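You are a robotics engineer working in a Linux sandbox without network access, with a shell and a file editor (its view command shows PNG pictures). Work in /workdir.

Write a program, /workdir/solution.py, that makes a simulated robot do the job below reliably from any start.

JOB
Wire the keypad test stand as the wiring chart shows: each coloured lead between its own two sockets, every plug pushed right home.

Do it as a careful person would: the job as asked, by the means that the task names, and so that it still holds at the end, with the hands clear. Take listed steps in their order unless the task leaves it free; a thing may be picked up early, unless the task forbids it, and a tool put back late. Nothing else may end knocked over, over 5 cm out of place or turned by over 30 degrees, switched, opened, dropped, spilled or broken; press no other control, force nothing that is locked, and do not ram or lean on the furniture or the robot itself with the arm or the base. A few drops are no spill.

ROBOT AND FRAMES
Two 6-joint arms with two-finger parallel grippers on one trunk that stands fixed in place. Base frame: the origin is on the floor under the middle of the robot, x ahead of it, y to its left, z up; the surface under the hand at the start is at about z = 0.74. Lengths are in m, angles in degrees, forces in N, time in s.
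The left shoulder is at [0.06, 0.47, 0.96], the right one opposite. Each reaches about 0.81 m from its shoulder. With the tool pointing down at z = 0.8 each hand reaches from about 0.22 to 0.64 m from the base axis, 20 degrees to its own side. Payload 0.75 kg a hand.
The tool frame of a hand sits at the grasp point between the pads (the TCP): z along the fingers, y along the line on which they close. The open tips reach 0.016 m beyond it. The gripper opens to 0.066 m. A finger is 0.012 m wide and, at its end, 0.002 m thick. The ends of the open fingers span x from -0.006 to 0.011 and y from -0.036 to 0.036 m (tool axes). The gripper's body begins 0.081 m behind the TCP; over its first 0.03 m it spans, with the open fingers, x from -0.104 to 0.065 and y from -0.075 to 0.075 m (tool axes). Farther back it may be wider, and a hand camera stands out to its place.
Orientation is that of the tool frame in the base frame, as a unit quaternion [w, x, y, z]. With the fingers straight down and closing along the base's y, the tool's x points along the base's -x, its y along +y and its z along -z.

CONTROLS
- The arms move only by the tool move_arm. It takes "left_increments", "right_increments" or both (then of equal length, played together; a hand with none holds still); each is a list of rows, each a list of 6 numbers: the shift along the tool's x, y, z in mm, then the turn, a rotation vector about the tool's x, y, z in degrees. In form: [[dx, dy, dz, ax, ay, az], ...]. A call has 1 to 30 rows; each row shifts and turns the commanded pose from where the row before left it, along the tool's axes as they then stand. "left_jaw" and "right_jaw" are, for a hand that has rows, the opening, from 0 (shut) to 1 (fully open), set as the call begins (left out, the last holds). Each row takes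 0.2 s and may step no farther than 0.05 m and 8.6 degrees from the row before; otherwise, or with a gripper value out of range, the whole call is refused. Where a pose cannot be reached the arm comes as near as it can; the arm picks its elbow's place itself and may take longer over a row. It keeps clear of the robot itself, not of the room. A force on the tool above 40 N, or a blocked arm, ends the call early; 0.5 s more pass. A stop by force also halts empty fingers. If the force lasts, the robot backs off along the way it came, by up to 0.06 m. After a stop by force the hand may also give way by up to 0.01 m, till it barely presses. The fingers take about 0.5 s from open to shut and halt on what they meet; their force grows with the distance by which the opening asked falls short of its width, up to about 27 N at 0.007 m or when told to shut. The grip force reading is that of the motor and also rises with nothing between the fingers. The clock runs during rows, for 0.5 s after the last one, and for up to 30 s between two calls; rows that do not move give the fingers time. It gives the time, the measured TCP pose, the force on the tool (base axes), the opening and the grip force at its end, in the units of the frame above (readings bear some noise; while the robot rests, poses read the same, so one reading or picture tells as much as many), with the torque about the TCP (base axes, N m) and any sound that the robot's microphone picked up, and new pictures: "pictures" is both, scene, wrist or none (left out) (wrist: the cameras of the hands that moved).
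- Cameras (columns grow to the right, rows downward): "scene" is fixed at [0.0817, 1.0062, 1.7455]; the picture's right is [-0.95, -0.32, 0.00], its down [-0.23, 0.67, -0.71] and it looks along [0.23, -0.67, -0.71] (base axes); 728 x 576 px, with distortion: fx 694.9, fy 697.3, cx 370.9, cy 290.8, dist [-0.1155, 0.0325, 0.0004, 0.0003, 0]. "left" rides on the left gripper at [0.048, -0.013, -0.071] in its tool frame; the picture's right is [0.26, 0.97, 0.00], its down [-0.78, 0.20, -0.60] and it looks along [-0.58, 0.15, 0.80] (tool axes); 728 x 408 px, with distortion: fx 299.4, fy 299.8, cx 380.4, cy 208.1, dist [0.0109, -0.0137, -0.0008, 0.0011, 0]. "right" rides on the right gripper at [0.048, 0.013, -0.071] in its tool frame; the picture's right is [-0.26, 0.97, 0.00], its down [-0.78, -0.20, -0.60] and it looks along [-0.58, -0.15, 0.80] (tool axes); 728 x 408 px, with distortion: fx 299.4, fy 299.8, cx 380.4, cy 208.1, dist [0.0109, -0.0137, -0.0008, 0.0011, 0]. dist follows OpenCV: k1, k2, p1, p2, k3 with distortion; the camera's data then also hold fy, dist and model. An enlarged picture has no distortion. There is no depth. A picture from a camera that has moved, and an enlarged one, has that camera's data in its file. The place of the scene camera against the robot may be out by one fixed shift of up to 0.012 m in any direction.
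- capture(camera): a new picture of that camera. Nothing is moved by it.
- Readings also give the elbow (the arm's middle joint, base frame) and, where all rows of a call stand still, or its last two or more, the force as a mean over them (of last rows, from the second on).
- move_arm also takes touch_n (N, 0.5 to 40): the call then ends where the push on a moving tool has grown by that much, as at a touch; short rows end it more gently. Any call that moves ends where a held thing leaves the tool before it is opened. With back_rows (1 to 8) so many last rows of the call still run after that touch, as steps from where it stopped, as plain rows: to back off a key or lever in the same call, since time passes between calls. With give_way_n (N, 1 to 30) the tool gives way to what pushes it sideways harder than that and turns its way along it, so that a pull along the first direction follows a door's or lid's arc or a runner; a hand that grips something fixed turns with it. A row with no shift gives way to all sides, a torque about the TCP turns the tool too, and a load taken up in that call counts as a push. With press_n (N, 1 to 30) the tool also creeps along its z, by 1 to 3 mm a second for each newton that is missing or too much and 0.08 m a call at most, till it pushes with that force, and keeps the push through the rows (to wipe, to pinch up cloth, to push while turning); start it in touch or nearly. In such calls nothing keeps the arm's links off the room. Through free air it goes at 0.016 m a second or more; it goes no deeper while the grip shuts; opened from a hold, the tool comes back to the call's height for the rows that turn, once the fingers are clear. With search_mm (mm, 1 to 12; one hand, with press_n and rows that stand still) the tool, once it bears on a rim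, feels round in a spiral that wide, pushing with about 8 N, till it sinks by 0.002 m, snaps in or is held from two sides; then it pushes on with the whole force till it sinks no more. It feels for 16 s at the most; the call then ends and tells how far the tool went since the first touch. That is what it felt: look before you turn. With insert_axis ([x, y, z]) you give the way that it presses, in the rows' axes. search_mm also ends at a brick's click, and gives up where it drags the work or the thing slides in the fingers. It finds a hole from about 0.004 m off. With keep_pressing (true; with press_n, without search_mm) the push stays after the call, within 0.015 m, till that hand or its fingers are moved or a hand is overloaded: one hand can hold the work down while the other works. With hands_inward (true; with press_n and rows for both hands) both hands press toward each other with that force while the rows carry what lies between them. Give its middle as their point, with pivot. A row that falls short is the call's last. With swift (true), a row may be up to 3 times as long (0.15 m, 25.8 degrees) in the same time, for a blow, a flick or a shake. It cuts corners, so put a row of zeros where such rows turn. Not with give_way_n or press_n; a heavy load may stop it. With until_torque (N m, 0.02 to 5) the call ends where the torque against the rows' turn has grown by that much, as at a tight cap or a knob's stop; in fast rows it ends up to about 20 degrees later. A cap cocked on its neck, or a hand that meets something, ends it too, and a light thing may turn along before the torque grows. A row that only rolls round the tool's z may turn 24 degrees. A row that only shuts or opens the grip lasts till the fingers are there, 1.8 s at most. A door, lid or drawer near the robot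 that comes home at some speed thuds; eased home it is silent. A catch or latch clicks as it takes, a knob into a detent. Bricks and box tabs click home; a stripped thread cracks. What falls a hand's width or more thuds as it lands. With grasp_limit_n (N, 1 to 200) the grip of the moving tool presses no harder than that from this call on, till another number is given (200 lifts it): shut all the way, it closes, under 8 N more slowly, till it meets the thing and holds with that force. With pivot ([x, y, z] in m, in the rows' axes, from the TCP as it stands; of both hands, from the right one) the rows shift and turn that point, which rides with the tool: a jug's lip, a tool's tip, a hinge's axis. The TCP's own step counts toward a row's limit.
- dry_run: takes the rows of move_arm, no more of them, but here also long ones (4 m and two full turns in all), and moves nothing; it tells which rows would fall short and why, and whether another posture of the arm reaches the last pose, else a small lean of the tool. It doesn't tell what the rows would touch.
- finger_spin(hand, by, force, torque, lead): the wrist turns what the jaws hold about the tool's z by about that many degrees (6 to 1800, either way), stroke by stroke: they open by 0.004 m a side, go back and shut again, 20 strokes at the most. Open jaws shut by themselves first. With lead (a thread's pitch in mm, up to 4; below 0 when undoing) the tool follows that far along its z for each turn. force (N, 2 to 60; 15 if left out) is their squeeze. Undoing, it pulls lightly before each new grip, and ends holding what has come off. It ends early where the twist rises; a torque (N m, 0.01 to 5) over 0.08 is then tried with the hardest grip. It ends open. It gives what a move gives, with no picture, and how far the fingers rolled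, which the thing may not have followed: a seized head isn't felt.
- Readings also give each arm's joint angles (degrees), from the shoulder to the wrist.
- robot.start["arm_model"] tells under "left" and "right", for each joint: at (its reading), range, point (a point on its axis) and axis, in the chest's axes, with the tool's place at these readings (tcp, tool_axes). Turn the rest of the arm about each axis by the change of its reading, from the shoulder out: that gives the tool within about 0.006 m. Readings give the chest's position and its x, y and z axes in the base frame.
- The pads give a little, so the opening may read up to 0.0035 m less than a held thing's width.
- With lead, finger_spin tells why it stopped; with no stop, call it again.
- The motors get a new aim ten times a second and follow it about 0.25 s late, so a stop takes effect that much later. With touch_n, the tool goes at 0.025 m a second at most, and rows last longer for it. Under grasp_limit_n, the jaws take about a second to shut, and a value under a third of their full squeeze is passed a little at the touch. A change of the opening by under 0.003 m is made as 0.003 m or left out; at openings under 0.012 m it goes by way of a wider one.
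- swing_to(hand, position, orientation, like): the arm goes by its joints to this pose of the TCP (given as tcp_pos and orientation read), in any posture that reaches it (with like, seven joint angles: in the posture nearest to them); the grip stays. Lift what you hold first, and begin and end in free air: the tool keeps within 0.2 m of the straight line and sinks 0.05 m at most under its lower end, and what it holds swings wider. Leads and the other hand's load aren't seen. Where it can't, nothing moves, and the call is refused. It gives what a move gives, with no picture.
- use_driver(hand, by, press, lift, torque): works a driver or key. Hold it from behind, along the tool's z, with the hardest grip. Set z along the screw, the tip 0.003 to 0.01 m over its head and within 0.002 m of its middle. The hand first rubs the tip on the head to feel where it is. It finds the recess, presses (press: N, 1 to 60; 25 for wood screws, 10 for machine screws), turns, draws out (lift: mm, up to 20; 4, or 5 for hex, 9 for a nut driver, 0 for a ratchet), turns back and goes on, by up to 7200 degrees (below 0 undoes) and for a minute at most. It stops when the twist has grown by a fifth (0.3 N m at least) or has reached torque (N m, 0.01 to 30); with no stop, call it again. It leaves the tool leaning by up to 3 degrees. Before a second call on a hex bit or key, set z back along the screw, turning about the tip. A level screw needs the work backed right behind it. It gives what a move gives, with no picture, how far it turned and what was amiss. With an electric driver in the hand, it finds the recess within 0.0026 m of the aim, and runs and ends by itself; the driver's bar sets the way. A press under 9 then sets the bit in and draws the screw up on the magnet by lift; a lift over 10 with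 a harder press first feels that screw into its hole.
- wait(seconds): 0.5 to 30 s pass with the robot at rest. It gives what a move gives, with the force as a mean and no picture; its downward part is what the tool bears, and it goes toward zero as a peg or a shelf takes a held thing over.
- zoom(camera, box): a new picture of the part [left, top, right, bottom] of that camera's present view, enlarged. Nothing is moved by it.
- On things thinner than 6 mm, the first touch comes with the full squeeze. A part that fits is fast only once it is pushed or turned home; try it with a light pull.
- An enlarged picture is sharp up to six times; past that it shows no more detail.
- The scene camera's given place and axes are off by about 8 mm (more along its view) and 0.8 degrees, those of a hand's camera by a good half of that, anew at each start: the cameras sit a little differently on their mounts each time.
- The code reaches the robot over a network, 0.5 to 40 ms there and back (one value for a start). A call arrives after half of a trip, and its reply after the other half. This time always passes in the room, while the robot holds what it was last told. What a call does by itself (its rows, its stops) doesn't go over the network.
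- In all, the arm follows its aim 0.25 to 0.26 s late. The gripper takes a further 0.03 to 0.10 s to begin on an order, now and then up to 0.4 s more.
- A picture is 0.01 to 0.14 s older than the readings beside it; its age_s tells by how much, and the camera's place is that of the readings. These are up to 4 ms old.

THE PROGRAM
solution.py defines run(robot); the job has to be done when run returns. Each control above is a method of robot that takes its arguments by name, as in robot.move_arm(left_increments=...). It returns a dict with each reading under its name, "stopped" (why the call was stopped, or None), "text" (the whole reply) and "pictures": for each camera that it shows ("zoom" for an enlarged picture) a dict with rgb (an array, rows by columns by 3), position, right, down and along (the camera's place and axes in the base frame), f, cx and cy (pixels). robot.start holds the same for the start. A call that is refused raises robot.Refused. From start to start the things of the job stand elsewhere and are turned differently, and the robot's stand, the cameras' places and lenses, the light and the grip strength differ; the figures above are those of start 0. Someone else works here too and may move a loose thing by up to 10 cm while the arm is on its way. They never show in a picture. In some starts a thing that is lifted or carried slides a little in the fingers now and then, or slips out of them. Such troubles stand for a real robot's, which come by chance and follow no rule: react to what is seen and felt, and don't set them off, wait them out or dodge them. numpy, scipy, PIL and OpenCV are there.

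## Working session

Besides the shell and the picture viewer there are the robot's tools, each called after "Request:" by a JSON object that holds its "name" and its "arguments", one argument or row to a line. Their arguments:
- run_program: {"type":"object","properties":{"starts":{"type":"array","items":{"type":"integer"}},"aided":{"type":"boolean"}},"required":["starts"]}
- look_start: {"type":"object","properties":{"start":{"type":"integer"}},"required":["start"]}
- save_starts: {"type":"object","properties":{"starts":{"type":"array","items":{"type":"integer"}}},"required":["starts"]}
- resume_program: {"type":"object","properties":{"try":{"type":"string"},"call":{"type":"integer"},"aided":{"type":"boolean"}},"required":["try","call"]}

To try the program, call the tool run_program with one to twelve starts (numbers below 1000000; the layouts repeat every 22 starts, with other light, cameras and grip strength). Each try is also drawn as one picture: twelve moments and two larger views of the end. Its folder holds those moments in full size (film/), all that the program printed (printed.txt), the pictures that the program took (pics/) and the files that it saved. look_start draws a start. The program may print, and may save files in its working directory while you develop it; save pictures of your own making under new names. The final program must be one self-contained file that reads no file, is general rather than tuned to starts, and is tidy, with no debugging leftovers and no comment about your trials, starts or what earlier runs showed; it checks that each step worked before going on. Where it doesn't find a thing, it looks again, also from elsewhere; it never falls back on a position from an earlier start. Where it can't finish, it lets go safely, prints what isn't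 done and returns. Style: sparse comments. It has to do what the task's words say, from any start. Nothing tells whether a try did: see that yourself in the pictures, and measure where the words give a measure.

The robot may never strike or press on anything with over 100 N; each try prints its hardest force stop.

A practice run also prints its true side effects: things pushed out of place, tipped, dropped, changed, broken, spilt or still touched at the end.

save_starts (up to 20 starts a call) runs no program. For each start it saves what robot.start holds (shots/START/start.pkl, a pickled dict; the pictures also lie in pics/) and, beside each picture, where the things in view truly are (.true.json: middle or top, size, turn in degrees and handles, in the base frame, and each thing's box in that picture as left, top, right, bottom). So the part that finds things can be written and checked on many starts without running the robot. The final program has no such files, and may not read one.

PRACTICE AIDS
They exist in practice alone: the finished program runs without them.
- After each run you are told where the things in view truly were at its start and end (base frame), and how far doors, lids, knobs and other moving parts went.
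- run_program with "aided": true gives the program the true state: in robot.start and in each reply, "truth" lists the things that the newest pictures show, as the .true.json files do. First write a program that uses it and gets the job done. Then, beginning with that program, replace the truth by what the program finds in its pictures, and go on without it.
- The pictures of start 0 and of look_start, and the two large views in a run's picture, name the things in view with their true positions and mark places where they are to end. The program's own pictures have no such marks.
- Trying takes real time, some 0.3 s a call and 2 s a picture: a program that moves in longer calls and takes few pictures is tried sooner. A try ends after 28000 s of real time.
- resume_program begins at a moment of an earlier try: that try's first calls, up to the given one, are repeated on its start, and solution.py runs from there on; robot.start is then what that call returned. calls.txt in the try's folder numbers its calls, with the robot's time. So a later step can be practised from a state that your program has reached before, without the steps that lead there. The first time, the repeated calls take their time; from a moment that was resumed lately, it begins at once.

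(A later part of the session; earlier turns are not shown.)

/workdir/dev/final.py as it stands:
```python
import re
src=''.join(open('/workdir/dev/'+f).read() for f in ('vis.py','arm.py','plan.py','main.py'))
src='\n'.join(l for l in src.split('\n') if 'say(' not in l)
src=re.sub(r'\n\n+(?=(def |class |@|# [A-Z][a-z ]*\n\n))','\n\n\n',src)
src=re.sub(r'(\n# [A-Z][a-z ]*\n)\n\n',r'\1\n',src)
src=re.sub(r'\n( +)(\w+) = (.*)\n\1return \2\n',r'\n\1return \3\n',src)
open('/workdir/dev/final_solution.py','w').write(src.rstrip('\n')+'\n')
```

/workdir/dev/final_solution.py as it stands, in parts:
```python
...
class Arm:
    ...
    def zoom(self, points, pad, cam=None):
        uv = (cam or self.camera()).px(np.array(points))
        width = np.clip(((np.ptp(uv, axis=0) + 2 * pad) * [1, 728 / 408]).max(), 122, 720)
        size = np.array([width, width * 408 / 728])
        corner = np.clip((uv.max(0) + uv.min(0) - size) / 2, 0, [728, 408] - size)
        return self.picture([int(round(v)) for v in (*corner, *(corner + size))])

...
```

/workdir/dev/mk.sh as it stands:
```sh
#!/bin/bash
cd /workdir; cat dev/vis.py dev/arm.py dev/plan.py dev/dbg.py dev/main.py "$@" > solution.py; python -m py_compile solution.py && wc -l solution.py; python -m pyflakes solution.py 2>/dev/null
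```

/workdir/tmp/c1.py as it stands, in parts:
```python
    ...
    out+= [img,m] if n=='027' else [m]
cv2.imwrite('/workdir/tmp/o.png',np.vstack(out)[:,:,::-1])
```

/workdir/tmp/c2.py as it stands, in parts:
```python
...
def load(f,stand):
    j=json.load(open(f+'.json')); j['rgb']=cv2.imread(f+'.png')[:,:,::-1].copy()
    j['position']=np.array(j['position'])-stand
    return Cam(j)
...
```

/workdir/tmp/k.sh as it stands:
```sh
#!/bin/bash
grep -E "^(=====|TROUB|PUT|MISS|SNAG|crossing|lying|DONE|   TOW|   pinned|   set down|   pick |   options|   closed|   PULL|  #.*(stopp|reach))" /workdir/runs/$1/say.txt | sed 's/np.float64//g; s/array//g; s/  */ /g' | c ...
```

```bash
cd /workdir; cat tmp/a.txt tmp/b.txt; cat > tmp/st2.py <<'E'
import glob,pickle,collections,numpy as np
C=collections.defaultdict(lambda:[0,0,[]])
for f in sorted(glob.glob('/workdir/tmp/st_*.pkl')):
    run=f[-6:-4]
    for name,k,n,c,v in pickle.load(open(f,'rb')):
        if c=='EXC': print(run,name,k,n,v); continue
        items=[]
        if name=='find_sockets': items=[(name,v[0]>=7,v[1]<7)]
        if name=='fit_plug': ok=v[0]>=45 and v[2]>=.5; items=[('fit lost '+c,ok,v[1]<45 or v[3]<.5),('fit off>1 '+c,ok,v[4]>1)]
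        if name=='find_plugs': items=[('plug lost '+c,a>.95,b<.75) for a,b in v[0]]+[('plug new '+c,True,any(t>.8 for t in v[1]))]
        if name=='socket_shift': items=[(name,v[0]>.5,v[1]<.4 or v[2]>1)]
        if name=='draped': items=[(name,True,v[0]!=v[1])]
        if name=='fit_rings': items=[(name+' lost',v[0]>50,v[1]<35),(name+' off>.5',v[0]>50,v[2]>.5)]
        if name=='mount': items=[(name,v[0],not v[1] or v[2]>.7)]
        for key,base,bad in items:
            if base:
                e=C[key,k]; e[0]+=1; e[1]+=bad
                if bad: e[2].append((run,n))
for key in sorted({k for k,_ in C}):
    print(f'{key:20s}',C[key,'warm'][0],*[f"{k}:{C[key,k][1]:3d}" for k in('warm','cold','dark','blur')],dict(collections.Counter(r+k[0] for k in('warm','cold','dark','blur') for r,_ in C[key,k][2]).most_common(5)))
E
python tmp/st2.py
```

```text
039_start88 704 317
039_start92 728 304
039_start95 724 307
039_start90 688 279
039_start93 720 291
039_start97 684 293
039_start98 748 348
039_start99 752 327
draped               170 warm:  0 cold:  0 dark:  0 blur:  0 {}
find_sockets         32 warm:  0 cold:  0 dark:  0 blur:  0 {}
fit lost black       70 warm:  0 cold:  0 dark:  0 blur:  1 {'97b': 1}
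fit lost blue        65 warm:  0 cold:  0 dark:  0 blur:  0 {}
fit lost green       67 warm:  0 cold:  0 dark:  0 blur:  0 {}
fit lost red         64 warm:  0 cold:  0 dark:  0 blur:  0 {}
fit lost yellow      66 warm:  0 cold:  0 dark:  0 blur:  0 {}
fit off>1 black      70 warm:  8 cold:  6 dark:  6 blur:  7 {'97b': 3, '97w': 2, '99c': 2, '93b': 2, '88w': 1}
fit off>1 blue       65 warm:  3 cold:  0 dark:  0 blur:  0 {'88w': 1, '93w': 1, '97w': 1}
fit off>1 green      67 warm:  0 cold:  2 dark:  1 blur:  1 {'88c': 1, '93c': 1, '88d': 1, '93b': 1}
fit off>1 red        64 warm:  0 cold:  0 dark:  0 blur:  0 {}
fit off>1 yellow     66 warm:  2 cold:  0 dark:  0 blur:  2 {'95w': 2, '92b': 1, '97b': 1}
fit_rings lost       282 warm:  0 cold:  0 dark:  0 blur:  0 {}
fit_rings off>.5     282 warm: 57 cold:  8 dark:  0 blur:123 {'95b': 18, '99b': 18, '88b': 15, '90b': 15, '93b': 15}
mount                16 warm:  0 cold:  0 dark:  0 blur:  0 {}
plug lost black      85 warm:  0 cold:  0 dark:  0 blur:  0 {}
plug lost blue       80 warm:  1 cold:  0 dark:  0 blur:  0 {'92w': 1}
plug lost green      101 warm:  0 cold:  0 dark:  0 blur:  0 {}
plug lost red        88 warm:  0 cold:  0 dark:  0 blur:  0 {}
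plug lost yellow     85 warm:  0 cold:  0 dark:  0 blur:  0 {}
plug new black       87 warm:  1 cold:  1 dark:  0 blur:  0 {'88w': 1, '99c': 1}
plug new blue        86 warm:  0 cold:  1 dark:  0 blur:  0 {'92c': 1}
plug new green       96 warm:  0 cold:  0 dark:  0 blur:  0 {}
plug new red         81 warm:  1 cold:  0 dark:  0 blur:  0 {'92w': 1}
plug new yellow      80 warm:  5 cold:  2 dark:  0 blur:  1 {'88w': 2, '90w': 1, '95w': 1, '98w': 1, '90c': 1}
socket_shift         170 warm:  0 cold:  0 dark:  0 blur:  0 {}
```

```bash
cd /workdir; python - <<'E'
import glob,pickle,collections,numpy as np
D=collections.defaultdict(list)
for f in sorted(glob.glob('/workdir/tmp/st_*.pkl')):
    for name,k,n,c,v in pickle.load(open(f,'rb')):
        if name=='fit_rings' and v[0]>50: D[k,'one' if c==1 else 'wide' if n>30 else 'calib'].append(v[2])
for k in sorted(D): print(k,len(D[k]),np.percentile(D[k],[50,90,100]).round(2))
E
grep -h "CORR" runs/039_start9[2-5]/say.txt | grep -v wide | head -30 | tr '\n' ';'
```

```text
('blur', 'calib') 32 [0.1  0.14 0.16]
('blur', 'one') 165 [0.43 1.52 1.94]
('blur', 'wide') 85 [0.35 1.55 2.  ]
('cold', 'calib') 32 [0.02 0.03 0.05]
('cold', 'one') 165 [0.23 0.41 0.55]
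('cold', 'wide') 85 [0.24 0.48 0.59]
('dark', 'calib') 32 [0.01 0.03 0.04]
('dark', 'one') 165 [0.13 0.3  0.45]
('dark', 'wide') 85 [0.15 0.38 0.49]
('warm', 'calib') 32 [0.05 0.1  0.11]
('warm', 'one') 165 [0.26 0.75 0.93]
('warm', 'wide') 85 [0.25 0.85 1.09]
   CORR near [-0.88 -0.1   0.6 ];   CORR near [-0.44 -0.28  0.24];   CORR near [ 0.44  0.2  -0.05];   CORR near [ 0.67 -0.06 -0.27];   CORR near [-0.87  0.01  0.39];   CORR near [-0.48  0.09  0.25];   CORR near [-0.5  -0.01  0.16];   CORR near [0.1  0.14 0.12];   CORR near [-0.73 -0.25  0.27];   CORR near [-0.35  0.22  0.15];   CORR near [-0.86  0.02  0.58];   CORR near [-0.06 -0.01 -0.47];   CORR near [ 1.37 -0.68 -0.57];   CORR near [ 1.2  -0.   -0.48];   CORR near [ 1.14 -0.39 -0.52];   CORR near [-0.08  0.01 -0.16];   CORR near [ 0.11 -0.09 -0.11];   CORR near [ 0.26 -0.21 -0.28];   CORR near [-0.43 -0.29  0.28];   CORR near [ 0.02 -0.12 -0.28];   CORR near [ 0.57  0.22 -0.37];   CORR near [-0.17 -0.2  -0.05];   CORR near [ 1.08 -0.22 -0.21];   CORR near [ 1.09 -0.26 -0.52];   CORR near [0.45 0.66 0.45];   CORR near [ 1.13  0.16 -0.04];   CORR near [-0.09 -0.62 -0.23];   CORR near [ 0.07 -0.35 -0.35];   CORR near [ 0.77 -0.23 -1.01];   CORR near [-0.36 -0.68 -0.33];
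```

```bash
cd /workdir; cat > tmp/last.py <<'E'
# last.py starts...: the last ten close-ups of each run
import sys,glob,os,cv2,numpy as np
rows=[]
for s in sys.argv[1:]:
    d=sorted(glob.glob(f'/workdir/runs/*_start{s}'))[-1]
    fs=sorted(glob.glob(d+'/pics/*zoom.png'))[-10:]
    ims=[cv2.resize(cv2.imread(f),(340,190),interpolation=cv2.INTER_AREA) for f in fs]
    cv2.putText(ims[0],s,(4,18),0,0.6,(0,255,255),2)
    rows+=[np.hstack(ims[:5]),np.hstack(ims[5:])]
cv2.imwrite('/workdir/tmp/o.png',np.vstack(rows))
E
python tmp/last.py 106 107 108
```

```text
(no output)
```

View /workdir/tmp/o.png

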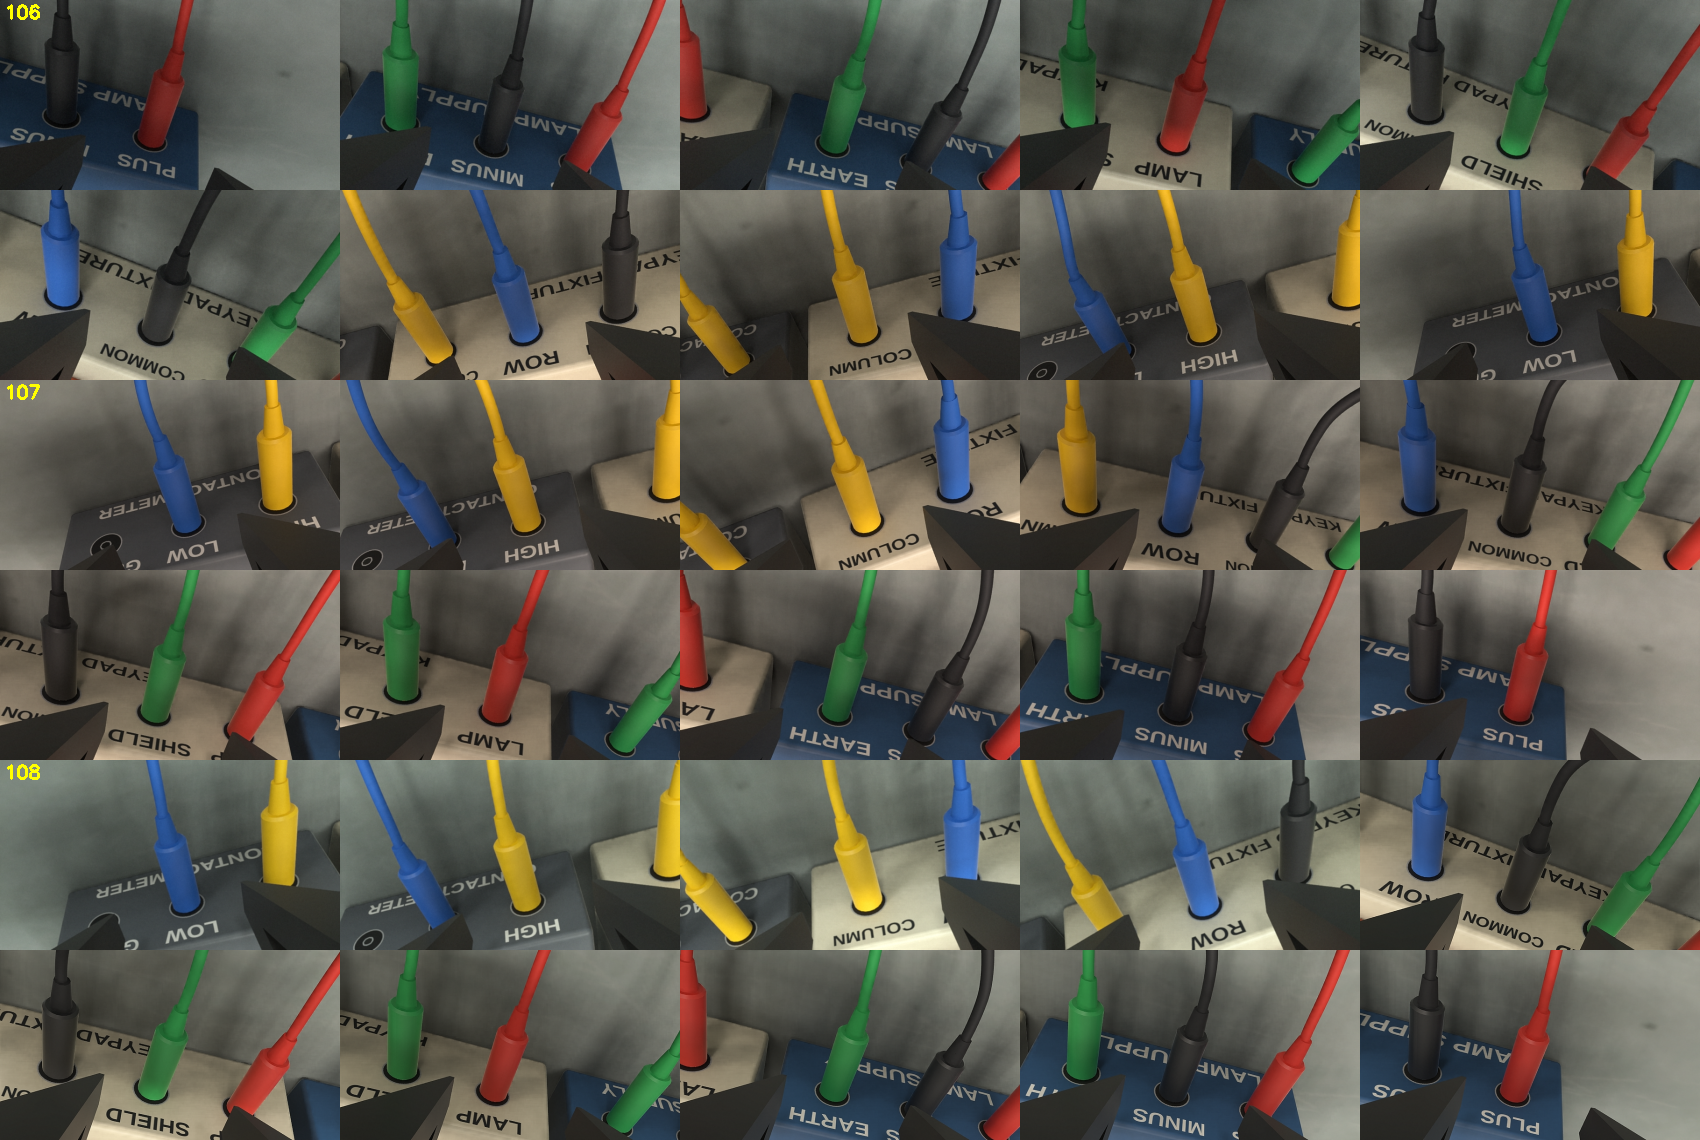

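```bash
cd /workdir; mkdir -p dev/v9; cp dev/{vis,arm,plan,dbg,main}.py dev/v9/; python dev/final.py && cp dev/final_solution.py solution.py && python -m py_compile solution.py; awk 'length>130' solution.py; md5sum solution.py; grep -n "def nearest_colour" -B3 -A24 solution.py
```

```text
455c75a22dd4c433f234e4a4cd248b62  solution.py
301-    return cam.moved(x, about), (abs(errors(x)) < 1).sum()
302-
303-
304:def nearest_colour(rgb):
305-    hue = cv2.cvtColor(rgb[None, None], cv2.COLOR_RGB2HSV)[0, 0, 0]
306-    return 'black' if np.ptp(rgb) < 0.2 else min(HUES, key=lambda c: abs((hue - HUES[c][0] + 180) % 360 - 180))
307-
308-
309-def chart_dots(cam):
310-    res = 0.0007
311-    Y, Z = np.meshgrid(np.arange(0.42, -0.42, -res), np.arange(0.32, 0.1, -res))
312-    img = cv2.GaussianBlur(cam.warp(cam.rgb, np.stack([np.full(Y.shape, 0.25), Y, Z], -1)) + np.float32(1), (0, 0), 1)
313-    on_white = img / cv2.morphologyEx(img, cv2.MORPH_CLOSE, np.ones((31, 31), np.uint8))
314-    ink = 1 - on_white.min(2)
315-    mask = (ink > np.maximum(0.55 * maximum_filter(ink, 15), 0.25)).astype(np.uint8)
316-    depth = cv2.GaussianBlur(cv2.distanceTransform(mask, cv2.DIST_L2, 5), (0, 0), 1)
317-    around = np.stack([np.cos(np.arange(24) * np.pi / 12), np.sin(np.arange(24) * np.pi / 12)], 1)
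318-    dots = []
319-    for i, j in zip(*np.nonzero((depth == maximum_filter(depth, 21)) & (depth > 0.0027 / res) & (depth < 0.008 / res))):
320-        alone = np.nanmean(sample(mask.astype(np.float32), [j, i] + around * (1.3 * depth[i, j] + 4))) < 0.3
321-        if alone and all(np.hypot(Y[i, j] - y, Z[i, j] - z) > 0.008 for y, z, _ in dots):
322-            dots.append((Y[i, j], Z[i, j], nearest_colour(on_white[i, j])))
323-    return sorted(dots, reverse=True)
324-
325-
326-def read_chart(cam):
327-    dots = chart_dots(cam)
328-    at = np.array([d[:2] for d in dots])
```

Request:
{"name": "run_program", "arguments": {
  "starts": [101,112,113,114,115,116,117,118,119,120,121,122]
}}

```text
start 101: the program ran to its end; ended at 515 s after 390 calls; force stops 2, the hardest at 51 N; side effects: none; picture: runs/041_start101/film.png
truly, at the start (base frame, m): black test lead middle [0.307, 0.394, 0.743]; black plug middle [0.372, 0.486, 0.746], turned -56.0 degrees; black plug middle [0.422, 0.411, 0.746], turned -56.0 degrees; red test lead middle [0.253, 0.283, 0.743]; red plug middle [0.344, 0.35, 0.746], turned -77.0 degrees; red plug middle [0.365, 0.263, 0.746], turned -77.0 degrees; green test lead middle [0.26, 0.093, 0.743]; green plug middle [0.358, 0.151, 0.746], turned -83.0 degrees; green plug middle [0.37, 0.062, 0.746], turned -83.0 degrees; yellow test lead middle [0.295, -0.034, 0.743]; yellow plug middle [0.397, 0.017, 0.746], turned -87.0 degrees; yellow plug middle [0.402, -0.073, 0.746], turned -87.0 degrees; blue test lead middle [0.295, -0.156, 0.743]; blue plug middle [0.407, -0.132, 0.746], turned -101.0 degrees; blue plug middle [0.39, -0.22, 0.746], turned -101.0 degrees; red test weight middle [0.28, 0.625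, 0.748], turned -90.0 degrees
truly, at the end (base frame, m): black test lead middle [0.345, 0.23, 0.762]; black plug middle [0.44, 0.325, 0.776], turned -90.0 degrees; black plug middle [0.44, 0.135, 0.776], turned -91.0 degrees; red test lead middle [0.341, 0.292, 0.758]; red plug middle [0.44, 0.367, 0.776], turned -91.0 degrees; red plug middle [0.44, 0.219, 0.776], turned -90.0 degrees; green test lead middle [0.338, 0.231, 0.758]; green plug middle [0.44, 0.283, 0.776], turned -90.0 degrees; green plug middle [0.44, 0.177, 0.776], turned -90.0 degrees; yellow test lead middle [0.338, 0.028, 0.759]; yellow plug middle [0.44, 0.051, 0.776], turned -90.0 degrees; yellow plug middle [0.44, -0.013, 0.776], turned -90.0 degrees; blue test lead middle [0.355, 0.008, 0.768]; blue plug middle [0.44, -0.055, 0.776], turned -91.0 degrees; blue plug middle [0.44, 0.093, 0.776], turned -90.0 degrees; red test weight middle [0.28, 0.625, 0.748], turned -90.0 degrees

start 112: the program ran to its end; ended at 380 s after 302 calls; force stops 0; side effects: none; picture: runs/041_start112/film.png
truly, at the start (base frame, m): black test lead middle [0.333, 0.387, 0.743]; black plug middle [0.446, 0.369, 0.746], turned -123.0 degrees; black plug middle [0.397, 0.293, 0.746], turned -123.0 degrees; red test lead middle [0.338, 0.226, 0.743]; red plug middle [0.452, 0.232, 0.746], turned -110.0 degrees; red plug middle [0.421, 0.147, 0.746], turned -110.0 degrees; green test lead middle [0.306, 0.082, 0.743]; green plug middle [0.419, 0.098, 0.746], turned -105.0 degrees; green plug middle [0.395, 0.011, 0.746], turned -105.0 degrees; yellow test lead middle [0.327, -0.123, 0.743]; yellow plug middle [0.435, -0.084, 0.746], turned -93.0 degrees; yellow plug middle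 [0.43, -0.174, 0.746], turned -93.0 degrees; blue test lead middle [0.469, -0.277, 0.743]; blue plug middle [0.582, -0.262, 0.746], turned -106.0 degrees; blue plug middle [0.557, -0.349, 0.746], turned -106.0 degrees
truly, at the end (base frame, m): black test lead middle [0.404, 0.136, 0.768]; black plug middle [0.49, 0.036, 0.776], turned -90.0 degrees; black plug middle [0.49, 0.225, 0.776], turned -90.0 degrees; red test lead middle [0.391, 0.194, 0.758]; red plug middle [0.49, 0.267, 0.776], turned -90.0 degrees; red plug middle [0.49, 0.119, 0.776], turned -90.0 degrees; green test lead middle [0.39, 0.118, 0.758]; green plug middle [0.49, 0.183, 0.776], turned -90.0 degrees; green plug middle [0.49, 0.077, 0.776], turned -90.0 degrees; yellow test lead middle [0.387, -0.08, 0.758]; yellow plug middle [0.49, -0.049, 0.776], turned -90.0 degrees; yellow plug middle [0.49, -0.113, 0.776], turned -90.0 degrees; blue test lead middle [0.39, -0.079, 0.762]; blue plug middle [0.49, -0.007, 0.776], turned -90.0 degrees; blue plug middle [0.491, -0.155, 0.776], turned -90.0 degrees; red test weight middle [0.33, 0.525, 0.748], turned -90.0 degrees

start 113: the program ran to its end; ended at 562 s after 371 calls; force stops 1, the hardest at 46 N; side effects: none; picture: runs/041_start113/film.png
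truly, at the start (base frame, m): black test lead middle [0.275, 0.316, 0.741]; black plug middle [0.358, 0.394, 0.746], turned -70.0 degrees; black plug middle [0.389, 0.309, 0.747], turned -70.0 degrees; red test lead middle [0.391, 0.281, 0.743]; red plug middle [0.494, 0.329, 0.746], turned -88.0 degrees; red plug middle [0.497, 0.239, 0.746], turned -88.0 degrees; green test lead middle [0.38, 0.029, 0.743]; green plug middle [0.484, 0.075, 0.746], turned -89.0 degrees; green plug middle [0.485, -0.015, 0.746], turned -89.0 degrees; yellow test lead middle [0.285, 0.067, 0.742]; yellow plug middle [0.386, 0.121, 0.746], turned -85.0 degrees; yellow plug middle [0.393, 0.031, 0.747], turned -85.0 degrees; blue test lead middle [0.296, -0.133, 0.742]; blue plug middle [0.405, -0.103, 0.746], turned -98.0 degrees; blue plug middle [0.393, -0.192, 0.746], turned -98.0 degrees
truly, at the end (base frame, m): black test lead middle [0.464, 0.253, 0.775]; black plug middle [0.54, 0.325, 0.776], turned -90.0 degrees; black plug middle [0.54, 0.135, 0.776], turned -90.0 degrees; red test lead middle [0.442, 0.294, 0.758]; red plug middle [0.54, 0.367, 0.776], turned -90.0 degrees; red plug middle [0.54, 0.219, 0.776], turned -90.0 degrees; green test lead middle [0.459, 0.24, 0.782]; green plug middle [0.54, 0.283, 0.776], turned -90.0 degrees; green plug middle [0.54, 0.177, 0.776], turned -90.0 degrees; yellow test lead middle [0.437, 0.011, 0.759]; yellow plug middle [0.54, 0.051, 0.776], turned -90.0 degrees; yellow plug middle [0.54, -0.013, 0.776], turned -89.0 degrees; blue test lead middle [0.441, 0.012, 0.762]; blue plug middle [0.54, 0.093, 0.776], turned -90.0 degrees; blue plug middle [0.54, -0.055, 0.776], turned -90.0 degrees; red test weight middle [0.38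, 0.625, 0.748], turned -90.0 degrees

start 114: the program ran to its end; ended at 380 s after 306 calls; force stops 0; side effects: none; picture: runs/041_start114/film.png
truly, at the start (base frame, m): black test lead middle [0.37, 0.462, 0.743]; black plug middle [0.46, 0.532, 0.746], turned -76.0 degrees; black plug middle [0.482, 0.445, 0.746], turned -76.0 degrees; red test lead middle [0.309, 0.192, 0.744]; red plug middle [0.411, 0.241, 0.746], turned -88.0 degrees; red plug middle [0.416, 0.151, 0.746], turned -88.0 degrees; green test lead middle [0.318, 0.142, 0.743]; green plug middle [0.414, 0.204, 0.746], turned -80.0 degrees; green plug middle [0.429, 0.115, 0.746], turned -80.0 degrees; yellow test lead middle [0.272, 0.024, 0.743]; yellow plug middle [0.376, 0.071, 0.746], turned -89.0 degrees; yellow plug middle [0.378, -0.019, 0.746], turned -89.0 degrees; blue test lead middle [0.351, -0.256, 0.743]; blue plug middle [0.417, -0.163, 0.746], turned -59.0 degrees; blue plug middle [0.464, -0.24, 0.746], turned -59.0 degrees; red test weight middle [0.33, 0.625, 0.748], turned -90.0 degrees
truly, at the end (base frame, m): black test lead middle [0.404, 0.236, 0.769]; black plug middle [0.49, 0.135, 0.776], turned -90.0 degrees; black plug middle [0.49, 0.325, 0.776], turned -90.0 degrees; red test lead middle [0.391, 0.292, 0.758]; red plug middle [0.49, 0.367, 0.776], turned -90.0 degrees; red plug middle [0.49, 0.219, 0.776], turned -90.0 degrees; green test lead middle [0.389, 0.22, 0.758]; green plug middle [0.49, 0.283, 0.776], turned -90.0 degrees; green plug middle [0.49, 0.177, 0.776], turned -90.0 degrees; yellow test lead middle [0.387, 0.021, 0.759]; yellow plug middle [0.49, 0.051, 0.776], turned -90.0 degrees; yellow plug middle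 [0.49, -0.013, 0.776], turned -90.0 degrees; blue test lead middle [0.446, 0.057, 0.772]; blue plug middle [0.49, -0.055, 0.776], turned -90.0 degrees; blue plug middle [0.49, 0.093, 0.776], turned -90.0 degrees; red test weight middle [0.33, 0.625, 0.748], turned -90.0 degrees

start 115: the program ran to its end; ended at 344 s after 287 calls; force stops 0; side effects: none; picture: runs/041_start115/film.png
truly, at the start (base frame, m): black test lead middle [0.261, 0.272, 0.743]; black plug middle [0.359, 0.331, 0.746], turned -82.0 degrees; black plug middle [0.371, 0.242, 0.746], turned -82.0 degrees; red test lead middle [0.28, 0.134, 0.744]; red plug middle [0.372, 0.202, 0.746], turned -80.0 degrees; red plug middle [0.395, 0.096, 0.746], turned -85.0 degrees; green test lead middle [0.265, 0.129, 0.743]; green plug middle [0.378, 0.141, 0.746], turned -105.0 degrees; green plug middle [0.351, 0.056, 0.746], turned -104.0 degrees; yellow test lead middle [0.282, -0.021, 0.743]; yellow plug middle [0.396, -0.026, 0.746], turned -116.0 degrees; yellow plug middle [0.357, -0.107, 0.746], turned -116.0 degrees; blue test lead middle [0.306, -0.226, 0.743]; blue plug middle [0.42, -0.22, 0.746], turned -110.0 degrees; blue plug middle [0.389, -0.304, 0.746], turned -110.0 degrees; red test weight middle [0.28, 0.575, 0.748], turned -90.0 degrees
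truly, at the end (base frame, m): black test lead middle [0.348, 0.194, 0.764]; black plug middle [0.44, 0.275, 0.776], turned -90.0 degrees; black plug middle [0.44, 0.085, 0.776], turned -90.0 degrees; red test lead middle [0.345, 0.227, 0.759]; red plug middle [0.44, 0.317, 0.776], turned -90.0 degrees; red plug middle [0.44, 0.169, 0.776], turned -90.0 degrees; green test lead middle [0.338, 0.171, 0.761]; green plug middle [0.44, 0.233, 0.776], turned -90.0 degrees; green plug middle [0.44, 0.127, 0.776], turned -90.0 degrees; yellow test lead middle [0.337, -0.031, 0.759]; yellow plug middle [0.44, 0.001, 0.776], turned -90.0 degrees; yellow plug middle [0.44, -0.063, 0.776], turned -90.0 degrees; blue test lead middle [0.34, -0.032, 0.761]; blue plug middle [0.44, 0.043, 0.776], turned -90.0 degrees; blue plug middle [0.44, -0.105, 0.776], turned -90.0 degrees; tissue box middle [0.61, -0.57, 1.067], turned -87.0 degrees

start 116: the program ran to its end; ended at 387 s after 307 calls; force stops 0; side effects: none; picture: runs/041_start116/film.png
truly, at the start (base frame, m): black test lead middle [0.349, 0.469, 0.743]; black plug middle [0.463, 0.459, 0.746], turned -118.0 degrees; black plug middle [0.42, 0.379, 0.746], turned -118.0 degrees; red test lead middle [0.24, 0.165, 0.743]; red plug middle [0.353, 0.183, 0.747], turned -104.0 degrees; red plug middle [0.331, 0.096, 0.746], turned -104.0 degrees; green test lead middle [0.325, 0.166, 0.743]; green plug middle [0.432, 0.203, 0.746], turned -94.0 degrees; green plug middle [0.426, 0.113, 0.746], turned -94.0 degrees; yellow test lead middle [0.298, -0.106, 0.743]; yellow plug middle [0.39, -0.039, 0.746], turned -77.0 degrees; yellow plug middle [0.41, -0.127, 0.746], turned -77.0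 degrees; blue test lead middle [0.386, -0.215, 0.743]; blue plug middle [0.5, -0.229, 0.746], turned -121.0 degrees; blue plug middle [0.454, -0.307, 0.746], turned -121.0 degrees; red test weight middle [0.33, 0.575, 0.748], turned -90.0 degrees
truly, at the end (base frame, m): black test lead middle [0.404, 0.182, 0.775]; black plug middle [0.49, 0.085, 0.776], turned -91.0 degrees; black plug middle [0.49, 0.275, 0.776], turned -90.0 degrees; red test lead middle [0.391, 0.245, 0.76]; red plug middle [0.49, 0.317, 0.776], turned -90.0 degrees; red plug middle [0.49, 0.169, 0.776], turned -90.0 degrees; green test lead middle [0.389, 0.178, 0.758]; green plug middle [0.49, 0.233, 0.776], turned -90.0 degrees; green plug middle [0.49, 0.127, 0.776], turned -90.0 degrees; yellow test lead middle [0.386, -0.034, 0.761]; yellow plug middle [0.49, 0.001, 0.776], turned -90.0 degrees; yellow plug middle [0.49, -0.063, 0.776], turned -90.0 degrees; blue test lead middle [0.391, -0.031, 0.757]; blue plug middle [0.49, 0.043, 0.776], turned -89.0 degrees; blue plug middle [0.49, -0.105, 0.776], turned -90.0 degrees; red test weight middle [0.33, 0.575, 0.748], turned -90.0 degrees

start 117: the program ran to its end; ended at 451 s after 365 calls; force stops 0; side effects: none; picture: runs/041_start117/film.png
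truly, at the start (base frame, m): black test lead middle [0.412, 0.409, 0.743]; black plug middle [0.506, 0.473, 0.746], turned -79.0 degrees; black plug middle [0.523, 0.384, 0.746], turned -79.0 degrees; red test lead middle [0.323, 0.207, 0.743]; red plug middle [0.425, 0.255, 0.746], turned -88.0 degrees; red plug middle [0.428, 0.165, 0.746], turned -88.0 degrees; green test lead middle [0.315, 0.039, 0.743]; green plug middle [0.405, 0.11, 0.746], turned -75.0 degrees; green plug middle [0.428, 0.023, 0.746], turned -75.0 degrees; yellow test lead middle [0.337, -0.103, 0.743]; yellow plug middle [0.429, -0.036, 0.746], turned -77.0 degrees; yellow plug middle [0.449, -0.123, 0.746], turned -77.0 degrees; blue test lead middle [0.265, -0.162, 0.744]; blue plug middle [0.377, -0.177, 0.747], turned -120.0 degrees; blue plug middle [0.333, -0.255, 0.746], turned -123.0 degrees; red test weight middle [0.33, 0.575, 0.748], turned -90.0 degrees
truly, at the end (base frame, m): black test lead middle [0.403, 0.187, 0.769]; black plug middle [0.49, 0.085, 0.776], turned -90.0 degrees; black plug middle [0.49, 0.275, 0.776], turned -89.0 degrees; red test lead middle [0.391, 0.242, 0.758]; red plug middle [0.49, 0.317, 0.776], turned -90.0 degrees; red plug middle [0.49, 0.169, 0.776], turned -90.0 degrees; green test lead middle [0.389, 0.173, 0.758]; green plug middle [0.49, 0.233, 0.776], turned -90.0 degrees; green plug middle [0.49, 0.127, 0.776], turned -90.0 degrees; yellow test lead middle [0.387, -0.033, 0.758]; yellow plug middle [0.49, 0.001, 0.776], turned -90.0 degrees; yellow plug middle [0.49, -0.063, 0.776], turned -90.0 degrees; blue test lead middle [0.391, -0.029, 0.758]; blue plug middle [0.49, 0.043, 0.776], turned -89.0 degrees; blue plug middle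 [0.49, -0.105, 0.776], turned -90.0 degrees; red test weight middle [0.33, 0.575, 0.748], turned -90.0 degrees

start 118: the program ran to its end; ended at 417 s after 334 calls; force stops 0; side effects: none; picture: runs/041_start118/film.png
truly, at the start (base frame, m): black test lead middle [0.315, 0.432, 0.743]; black plug middle [0.429, 0.43, 0.746], turned -114.0 degrees; black plug middle [0.392, 0.348, 0.746], turned -114.0 degrees; red test lead middle [0.249, 0.137, 0.744]; red plug middle [0.319, 0.237, 0.746], turned -56.0 degrees; red plug middle [0.35, 0.155, 0.747], turned -51.0 degrees; green test lead middle [0.275, 0.044, 0.744]; green plug middle [0.37, 0.087, 0.746], turned -94.0 degrees; green plug middle [0.388, 0.003, 0.746], turned -91.0 degrees; yellow test lead middle [0.272, -0.145, 0.743]; yellow plug middle [0.364, -0.077, 0.746], turned -77.0 degrees; yellow plug middle [0.384, -0.165, 0.746], turned -77.0 degrees; blue test lead middle [0.419, -0.357, 0.743]; blue plug middle [0.502, -0.279, 0.746], turned -70.0 degrees; blue plug middle [0.533, -0.363, 0.746], turned -70.0 degrees; red test weight middle [0.28, 0.525, 0.748], turned -90.0 degrees
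truly, at the end (base frame, m): black test lead middle [0.353, 0.136, 0.769]; black plug middle [0.44, 0.035, 0.775], turned -91.0 degrees; black plug middle [0.44, 0.225, 0.776], turned -89.0 degrees; red test lead middle [0.342, 0.198, 0.756]; red plug middle [0.44, 0.267, 0.776], turned -90.0 degrees; red plug middle [0.44, 0.119, 0.776], turned -90.0 degrees; green test lead middle [0.34, 0.12, 0.755]; green plug middle [0.44, 0.183, 0.776], turned -90.0 degrees; green plug middle [0.44, 0.077, 0.776], turned -90.0 degrees; yellow test lead middle [0.337, -0.085, 0.762]; yellow plug middle [0.44, -0.049, 0.776], turned -90.0 degrees; yellow plug middle [0.44, -0.113, 0.776], turned -90.0 degrees; blue test lead middle [0.341, -0.082, 0.758]; blue plug middle [0.44, -0.007, 0.776], turned -90.0 degrees; blue plug middle [0.44, -0.155, 0.776], turned -90.0 degrees; red test weight middle [0.28, 0.525, 0.748], turned -90.0 degrees

start 119: the program ran to its end; ended at 375 s after 300 calls; force stops 0; side effects: none; picture: runs/041_start119/film.png
truly, at the start (base frame, m): black test lead middle [0.306, 0.453, 0.743]; black plug middle [0.419, 0.439, 0.746], turned -120.0 degrees; black plug middle [0.373, 0.362, 0.746], turned -120.0 degrees; red test lead middle [0.325, 0.161, 0.744]; red plug middle [0.437, 0.178, 0.746], turned -104.0 degrees; red plug middle [0.415, 0.092, 0.746], turned -104.0 degrees; green test lead middle [0.339, 0.086, 0.743]; green plug middle [0.444, 0.131, 0.746], turned -91.0 degrees; green plug middle [0.443, 0.041, 0.746], turned -90.0 degrees; yellow test lead middle [0.327, -0.064, 0.743]; yellow plug middle [0.426, -0.008, 0.746], turned -84.0 degrees; yellow plug middle [0.436, -0.098, 0.746], turned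 -84.0 degrees; blue test lead middle [0.29, -0.172, 0.743]; blue plug middle [0.402, -0.193, 0.746], turned -124.0 degrees; blue plug middle [0.352, -0.268, 0.746], turned -124.0 degrees
truly, at the end (base frame, m): black test lead middle [0.404, 0.186, 0.768]; black plug middle [0.49, 0.085, 0.776], turned -91.0 degrees; black plug middle [0.49, 0.275, 0.776], turned -90.0 degrees; red test lead middle [0.391, 0.244, 0.758]; red plug middle [0.49, 0.317, 0.776], turned -90.0 degrees; red plug middle [0.49, 0.169, 0.776], turned -90.0 degrees; green test lead middle [0.389, 0.171, 0.759]; green plug middle [0.49, 0.233, 0.776], turned -90.0 degrees; green plug middle [0.49, 0.127, 0.776], turned -90.0 degrees; yellow test lead middle [0.387, -0.033, 0.758]; yellow plug middle [0.49, 0.001, 0.776], turned -90.0 degrees; yellow plug middle [0.49, -0.063, 0.776], turned -90.0 degrees; blue test lead middle [0.393, -0.032, 0.758]; blue plug middle [0.49, 0.043, 0.775], turned -89.0 degrees; blue plug middle [0.49, -0.105, 0.776], turned -90.0 degrees; red test weight middle [0.33, 0.575, 0.748], turned -90.0 degrees

start 120: the program ran to its end; ended at 438 s after 335 calls; force stops 0; side effects: none; picture: runs/041_start120/film.png
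truly, at the start (base frame, m): black test lead middle [0.252, 0.344, 0.743]; black plug middle [0.365, 0.361, 0.746], turned -105.0 degrees; black plug middle [0.342, 0.274, 0.746], turned -105.0 degrees; red test lead middle [0.345, 0.193, 0.743]; red plug middle [0.453, 0.227, 0.746], turned -96.0 degrees; red plug middle [0.444, 0.137, 0.746], turned -96.0 degrees; green test lead middle [0.341, -0.069, 0.743]; green plug middle [0.44, -0.013, 0.746], turned -84.0 degrees; green plug middle [0.449, -0.102, 0.746], turned -84.0 degrees; yellow test lead middle [0.251, -0.094, 0.743]; yellow plug middle [0.357, -0.061, 0.747], turned -91.0 degrees; yellow plug middle [0.356, -0.13, 0.746], turned -89.0 degrees; blue test lead middle [0.308, -0.227, 0.743]; blue plug middle [0.423, -0.222, 0.746], turned -107.0 degrees; blue plug middle [0.39, -0.305, 0.746], turned -111.0 degrees
truly, at the end (base frame, m): black test lead middle [0.412, 0.134, 0.768]; black plug middle [0.49, 0.036, 0.776], turned -91.0 degrees; black plug middle [0.49, 0.225, 0.776], turned -89.0 degrees; red test lead middle [0.391, 0.193, 0.757]; red plug middle [0.49, 0.267, 0.776], turned -90.0 degrees; red plug middle [0.49, 0.119, 0.776], turned -90.0 degrees; green test lead middle [0.398, 0.129, 0.775]; green plug middle [0.49, 0.077, 0.776], turned -90.0 degrees; green plug middle [0.49, 0.183, 0.776], turned -90.0 degrees; yellow test lead middle [0.387, -0.082, 0.758]; yellow plug middle [0.49, -0.049, 0.776], turned -90.0 degrees; yellow plug middle [0.49, -0.113, 0.776], turned -90.0 degrees; blue test lead middle [0.39, -0.081, 0.763]; blue plug middle [0.49, -0.007, 0.776], turned -90.0 degrees; blue plug middle [0.49, -0.155, 0.775], turned -89.0 degrees; red test weight middle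 [0.33, 0.525, 0.748], turned -90.0 degrees

start 121: the program ran to its end; ended at 419 s after 325 calls; force stops 0; side effects: none; picture: runs/041_start121/film.png
truly, at the start (base frame, m): black test lead middle [0.459, 0.35, 0.743]; black plug middle [0.533, 0.436, 0.746], turned -64.0 degrees; black plug middle [0.572, 0.355, 0.746], turned -64.0 degrees; red test lead middle [0.26, 0.124, 0.744]; red plug middle [0.371, 0.153, 0.746], turned -99.0 degrees; red plug middle [0.357, 0.064, 0.746], turned -99.0 degrees; green test lead middle [0.287, 0.054, 0.743]; green plug middle [0.393, 0.097, 0.746], turned -91.0 degrees; green plug middle [0.391, 0.007, 0.746], turned -91.0 degrees; yellow test lead middle [0.29, -0.097, 0.743]; yellow plug middle [0.391, -0.044, 0.746], turned -85.0 degrees; yellow plug middle [0.398, -0.133, 0.746], turned -85.0 degrees; blue test lead middle [0.347, -0.248, 0.743]; blue plug middle [0.461, -0.238, 0.746], turned -109.0 degrees; blue plug middle [0.432, -0.324, 0.746], turned -109.0 degrees
truly, at the end (base frame, m): black test lead middle [0.405, 0.135, 0.768]; black plug middle [0.49, 0.035, 0.776], turned -90.0 degrees; black plug middle [0.49, 0.225, 0.776], turned -90.0 degrees; red test lead middle [0.391, 0.192, 0.757]; red plug middle [0.49, 0.267, 0.776], turned -90.0 degrees; red plug middle [0.49, 0.119, 0.776], turned -90.0 degrees; green test lead middle [0.389, 0.119, 0.76]; green plug middle [0.49, 0.183, 0.776], turned -90.0 degrees; green plug middle [0.49, 0.077, 0.776], turned -90.0 degrees; yellow test lead middle [0.387, -0.081, 0.758]; yellow plug middle [0.49, -0.049, 0.776], turned -90.0 degrees; yellow plug middle [0.491, -0.113, 0.776], turned -90.0 degrees; blue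 test lead middle [0.39, -0.081, 0.762]; blue plug middle [0.49, -0.007, 0.776], turned -90.0 degrees; blue plug middle [0.491, -0.155, 0.776], turned -90.0 degrees; blue test weight middle [0.41, 0.56, 0.75], turned -90.0 degrees

start 122: the program ran to its end; ended at 475 s after 351 calls; force stops 0; side effects: none; picture: runs/041_start122/film.png
truly, at the start (base frame, m): black test lead middle [0.47, 0.353, 0.743]; black plug middle [0.569, 0.409, 0.746], turned -84.0 degrees; black plug middle [0.578, 0.319, 0.746], turned -84.0 degrees; red test lead middle [0.286, 0.209, 0.743]; red plug middle [0.392, 0.25, 0.746], turned -92.0 degrees; red plug middle [0.389, 0.16, 0.746], turned -92.0 degrees; green test lead middle [0.3, 0.027, 0.743]; green plug middle [0.41, 0.057, 0.746], turned -98.0 degrees; green plug middle [0.397, -0.031, 0.746], turned -99.0 degrees; yellow test lead middle [0.271, -0.026, 0.744]; yellow plug middle [0.377, 0.015, 0.746], turned -89.0 degrees; yellow plug middle [0.375, -0.072, 0.746], turned -94.0 degrees; blue test lead middle [0.241, -0.132, 0.742]; blue plug middle [0.355, -0.128, 0.746], turned -111.0 degrees; blue plug middle [0.323, -0.211, 0.746], turned -111.0 degrees; red test weight middle [0.33, 0.525, 0.748], turned -90.0 degrees
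truly, at the end (base frame, m): black test lead middle [0.401, 0.137, 0.764]; black plug middle [0.49, 0.225, 0.776], turned -90.0 degrees; black plug middle [0.49, 0.035, 0.776], turned -90.0 degrees; red test lead middle [0.396, 0.18, 0.766]; red plug middle [0.49, 0.267, 0.776], turned -89.0 degrees; red plug middle [0.49, 0.119, 0.776], turned -90.0 degrees; green test lead middle [0.387, 0.13, 0.764]; green plug middle [0.49, 0.183, 0.776], turned -90.0 degrees; green plug middle [0.49, 0.077, 0.776], turned -90.0 degrees; yellow test lead middle [0.387, -0.079, 0.758]; yellow plug middle [0.49, -0.049, 0.776], turned -90.0 degrees; yellow plug middle [0.49, -0.113, 0.776], turned -90.0 degrees; blue test lead middle [0.391, -0.083, 0.759]; blue plug middle [0.49, -0.007, 0.776], turned -91.0 degrees; blue plug middle [0.49, -0.155, 0.776], turned -90.0 degrees; red test weight middle [0.33, 0.525, 0.748], turned -90.0 degrees
```

```bash
cd /workdir; grep -v -E "^[0-9]+ [0-9.]+ s (move_arm|zoom)$" runs/041_start101/calls.txt runs/041_start113/calls.txt | head; bash dev/mk.sh; rm -rf runs/033_*/pics runs/034_*/film
```

```text
1672 solution.py
```

Request:
{"name": "run_program", "arguments": {
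  "starts": [101,113]
}}

```text
start 101: the program ran to its end; ended at 527 s after 417 calls; force stops 2, the hardest at 41 N; side effects: none; picture: runs/042_start101/film.png
truly, at the start (base frame, m): black test lead middle [0.307, 0.394, 0.743]; black plug middle [0.372, 0.486, 0.746], turned -56.0 degrees; black plug middle [0.422, 0.411, 0.746], turned -56.0 degrees; red test lead middle [0.253, 0.283, 0.743]; red plug middle [0.344, 0.35, 0.746], turned -77.0 degrees; red plug middle [0.365, 0.263, 0.746], turned -77.0 degrees; green test lead middle [0.26, 0.093, 0.743]; green plug middle [0.358, 0.151, 0.746], turned -83.0 degrees; green plug middle [0.37, 0.062, 0.746], turned -83.0 degrees; yellow test lead middle [0.295, -0.034, 0.743]; yellow plug middle [0.397, 0.017, 0.746], turned -87.0 degrees; yellow plug middle [0.402, -0.073, 0.746], turned -87.0 degrees; blue test lead middle [0.295, -0.156, 0.743]; blue plug middle [0.407, -0.132, 0.746], turned -101.0 degrees; blue plug middle [0.39, -0.22, 0.746], turned -101.0 degrees; red test weight middle [0.28, 0.625, 0.748], turned -90.0 degrees
truly, at the end (base frame, m): black test lead middle [0.353, 0.237, 0.77]; black plug middle [0.44, 0.135, 0.776], turned -90.0 degrees; black plug middle [0.44, 0.325, 0.776], turned -89.0 degrees; red test lead middle [0.343, 0.293, 0.755]; red plug middle [0.44, 0.367, 0.776], turned -90.0 degrees; red plug middle [0.44, 0.219, 0.776], turned -90.0 degrees; green test lead middle [0.339, 0.222, 0.758]; green plug middle [0.44, 0.283, 0.776], turned -90.0 degrees; green plug middle [0.44, 0.177, 0.776], turned -90.0 degrees; yellow test lead middle [0.337, 0.021, 0.758]; yellow plug middle [0.44, 0.051, 0.776], turned -90.0 degrees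; yellow plug middle [0.44, -0.013, 0.776], turned -90.0 degrees; blue test lead middle [0.357, 0.019, 0.768]; blue plug middle [0.44, -0.055, 0.776], turned -90.0 degrees; blue plug middle [0.44, 0.092, 0.776], turned -89.0 degrees; red test weight middle [0.28, 0.625, 0.748], turned -90.0 degrees

start 113: the program ran to its end; ended at 568 s after 380 calls; force stops 1, the hardest at 44 N; side effects: none; picture: runs/042_start113/film.png
truly, at the start (base frame, m): black test lead middle [0.275, 0.316, 0.741]; black plug middle [0.358, 0.394, 0.746], turned -70.0 degrees; black plug middle [0.389, 0.309, 0.747], turned -70.0 degrees; red test lead middle [0.391, 0.281, 0.743]; red plug middle [0.494, 0.329, 0.746], turned -88.0 degrees; red plug middle [0.497, 0.239, 0.746], turned -88.0 degrees; green test lead middle [0.38, 0.029, 0.743]; green plug middle [0.484, 0.075, 0.746], turned -89.0 degrees; green plug middle [0.485, -0.015, 0.746], turned -89.0 degrees; yellow test lead middle [0.285, 0.067, 0.742]; yellow plug middle [0.386, 0.121, 0.746], turned -85.0 degrees; yellow plug middle [0.393, 0.031, 0.747], turned -85.0 degrees; blue test lead middle [0.296, -0.133, 0.742]; blue plug middle [0.405, -0.103, 0.746], turned -98.0 degrees; blue plug middle [0.393, -0.192, 0.746], turned -98.0 degrees
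truly, at the end (base frame, m): black test lead middle [0.45, 0.229, 0.759]; black plug middle [0.54, 0.325, 0.776], turned -90.0 degrees; red test lead middle [0.441, 0.293, 0.758]; red plug middle [0.54, 0.367, 0.776], turned -90.0 degrees; red plug middle [0.54, 0.219, 0.776], turned -90.0 degrees; green test lead middle [0.469, 0.239, 0.764]; green plug middle [0.54, 0.177, 0.776], turned -91.0 degrees; green plug middle [0.54, 0.283, 0.776], turned 84.0 degrees; yellow test lead middle [0.437, 0.021, 0.759]; yellow plug middle [0.54, 0.051, 0.776], turned -90.0 degrees; yellow plug middle [0.54, -0.013, 0.776], turned -90.0 degrees; blue test lead middle [0.493, 0.06, 0.772]; blue plug middle [0.54, -0.055, 0.776], turned -92.0 degrees; blue plug middle [0.54, 0.093, 0.776], turned -90.0 degrees; red test weight middle [0.38, 0.625, 0.748], turned -90.0 degrees; yellow test weight middle [0.38, 0.695, 0.754], turned -90.0 degrees
```

```bash
cd /workdir; cp dev/final_solution.py solution.py; for s in 101 113; do echo "#### $s"; bash tmp/k.sh 042_start$s 150 | grep -v -E "^ (options|closed|pick)|blocked"; done
```

```text
#### 101
crossing black red lower black call 27
lying {'black': [(1.24, [-18.0, 274.0], 35), (1.24, [-61.0, 347.0], 35)], 'red': [(1.25, [-81.0, 124.0], 10), (1.22, [-102.0, 214.0], 10)], 'yellow': 
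===== red [0, 3] call 27
===== red [0] call 48
 TOW [-0.101 0.22 0.006] cover 0 38 call 52 ((1.86), 'left', ([-0.146, 0.193, 0.002]), 30, 8, ([-0.171, 0.15 , 0.017]), ([-0.136, 0.189, 0.006]), 48)
===== red [0] call 60
 #67 move_arm ['stopped in row 1 (left hand): the force on the tool passed its limit at 41 N (the readings are from after the stop); the commanded pos
TROUBLE stopped in row 1 (left hand): the force on the tool passed its limit at 41 N (the readings are from after the stop); the commanded pose is now
===== red [0] call 68
===== green [2, 4] call 96
===== green [4] call 118
===== black [1, 5] call 139
 TOW [-0.022 0.279 0.006] cover 0 33 call 141 ((2.09), 'left', ([-0.075, 0.245, 0.002]), 31, 20, ([-0.126, 0.231, 0.018]), ([-0.066, 0.257, 0.006]), 2
===== black [1, 5] call 149
 #156 move_arm ['stopped in row 1 (left hand): the force on the tool passed its limit at 40 N (the readings are from after the stop); the commanded po
TROUBLE stopped in row 1 (left hand): the force on the tool passed its limit at 40 N (the readings are from after the stop); the commanded pose is now
===== black [1, 5] call 157
MISS
===== black [5] call 193
MISS
===== yellow [7, 8] call 228
===== yellow [8] call 249
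===== blue [6, 9] call 335
===== blue [6] call 360
MISS
===== check call 395
DONE [0, 1, 2, 3, 4, 5, 6, 7, 8, 9] Counter({'red': 3, 'black': 3})
#### 113
crossing black red lower red call 27
crossing yellow green lower green call 28
lying {'black': [(1.2, [-150.0, 181.0], 20), (0.98, [-181.0, 266.0], 20)], 'red': [(1.25, [-44.0, 199.0], 0), (1.25, [-42.0, 107.0], 0)], 'yellow': [(
===== yellow [7, 8] call 28
===== yellow [8] call 50
===== blue [6, 9] call 76
===== blue [6] call 97
 set down [-0.16 -0.1755 0.0065] 1.1061051267987045
===== blue [6] call 107
===== green [2, 4] call 130
 TOW [-0.067 -0.174 0.006] cover 0.0731 21 call 133 ((4.43), 'right', ([-0.083, -0.17 , 0.002]), 13, 20, ([-0.24 , -0.327, 0.018]), ([-0.155, -0.249, 
===== green [2, 4] call 142
 set down [-0.16 -0.1494 0.0065] 0.8800734867572022
===== green [2, 4] call 152
 pinned? yellow 0.06309999999999999
 TOW [-0.134 -0.144 0.006] cover 0.06309999999999999 32 call 157 ((2.82), 'left', ([-0.208, -0.087, 0.002]), -39, 8, ([-0.236, 0.019, 0.017]), ([-0.19
===== green [2, 4] call 166
 pinned? yellow 0
===== green [2] call 191
 pinned? yellow 0
 pinned? blue 0
TROUBLE the green plug does not lie as it was seen 
===== green [2] call 197
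TROUBLE no loose green plug was found 
===== green [2] call 221
 pinned? yellow 0
 pinned? blue 0
===== black [1, 5] call 250
 #256 move_arm ['stopped in row 3 (left hand): the force on the tool passed its limit at 44 N (the readings are from after the stop); the commanded po
TROUBLE stopped in row 3 (left hand): the force on the tool passed its limit at 44 N (the readings are from after the stop); the commanded pose is now
===== black [1, 5] call 257
===== black [1] call 285
===== red [0, 3] call 310
===== red [0] call 335
===== check call 358
DONE [0, 1, 2, 3, 4, 5, 6, 7, 8, 9] Counter({'green': 3, 'black': 3, 'blue': 1})
```

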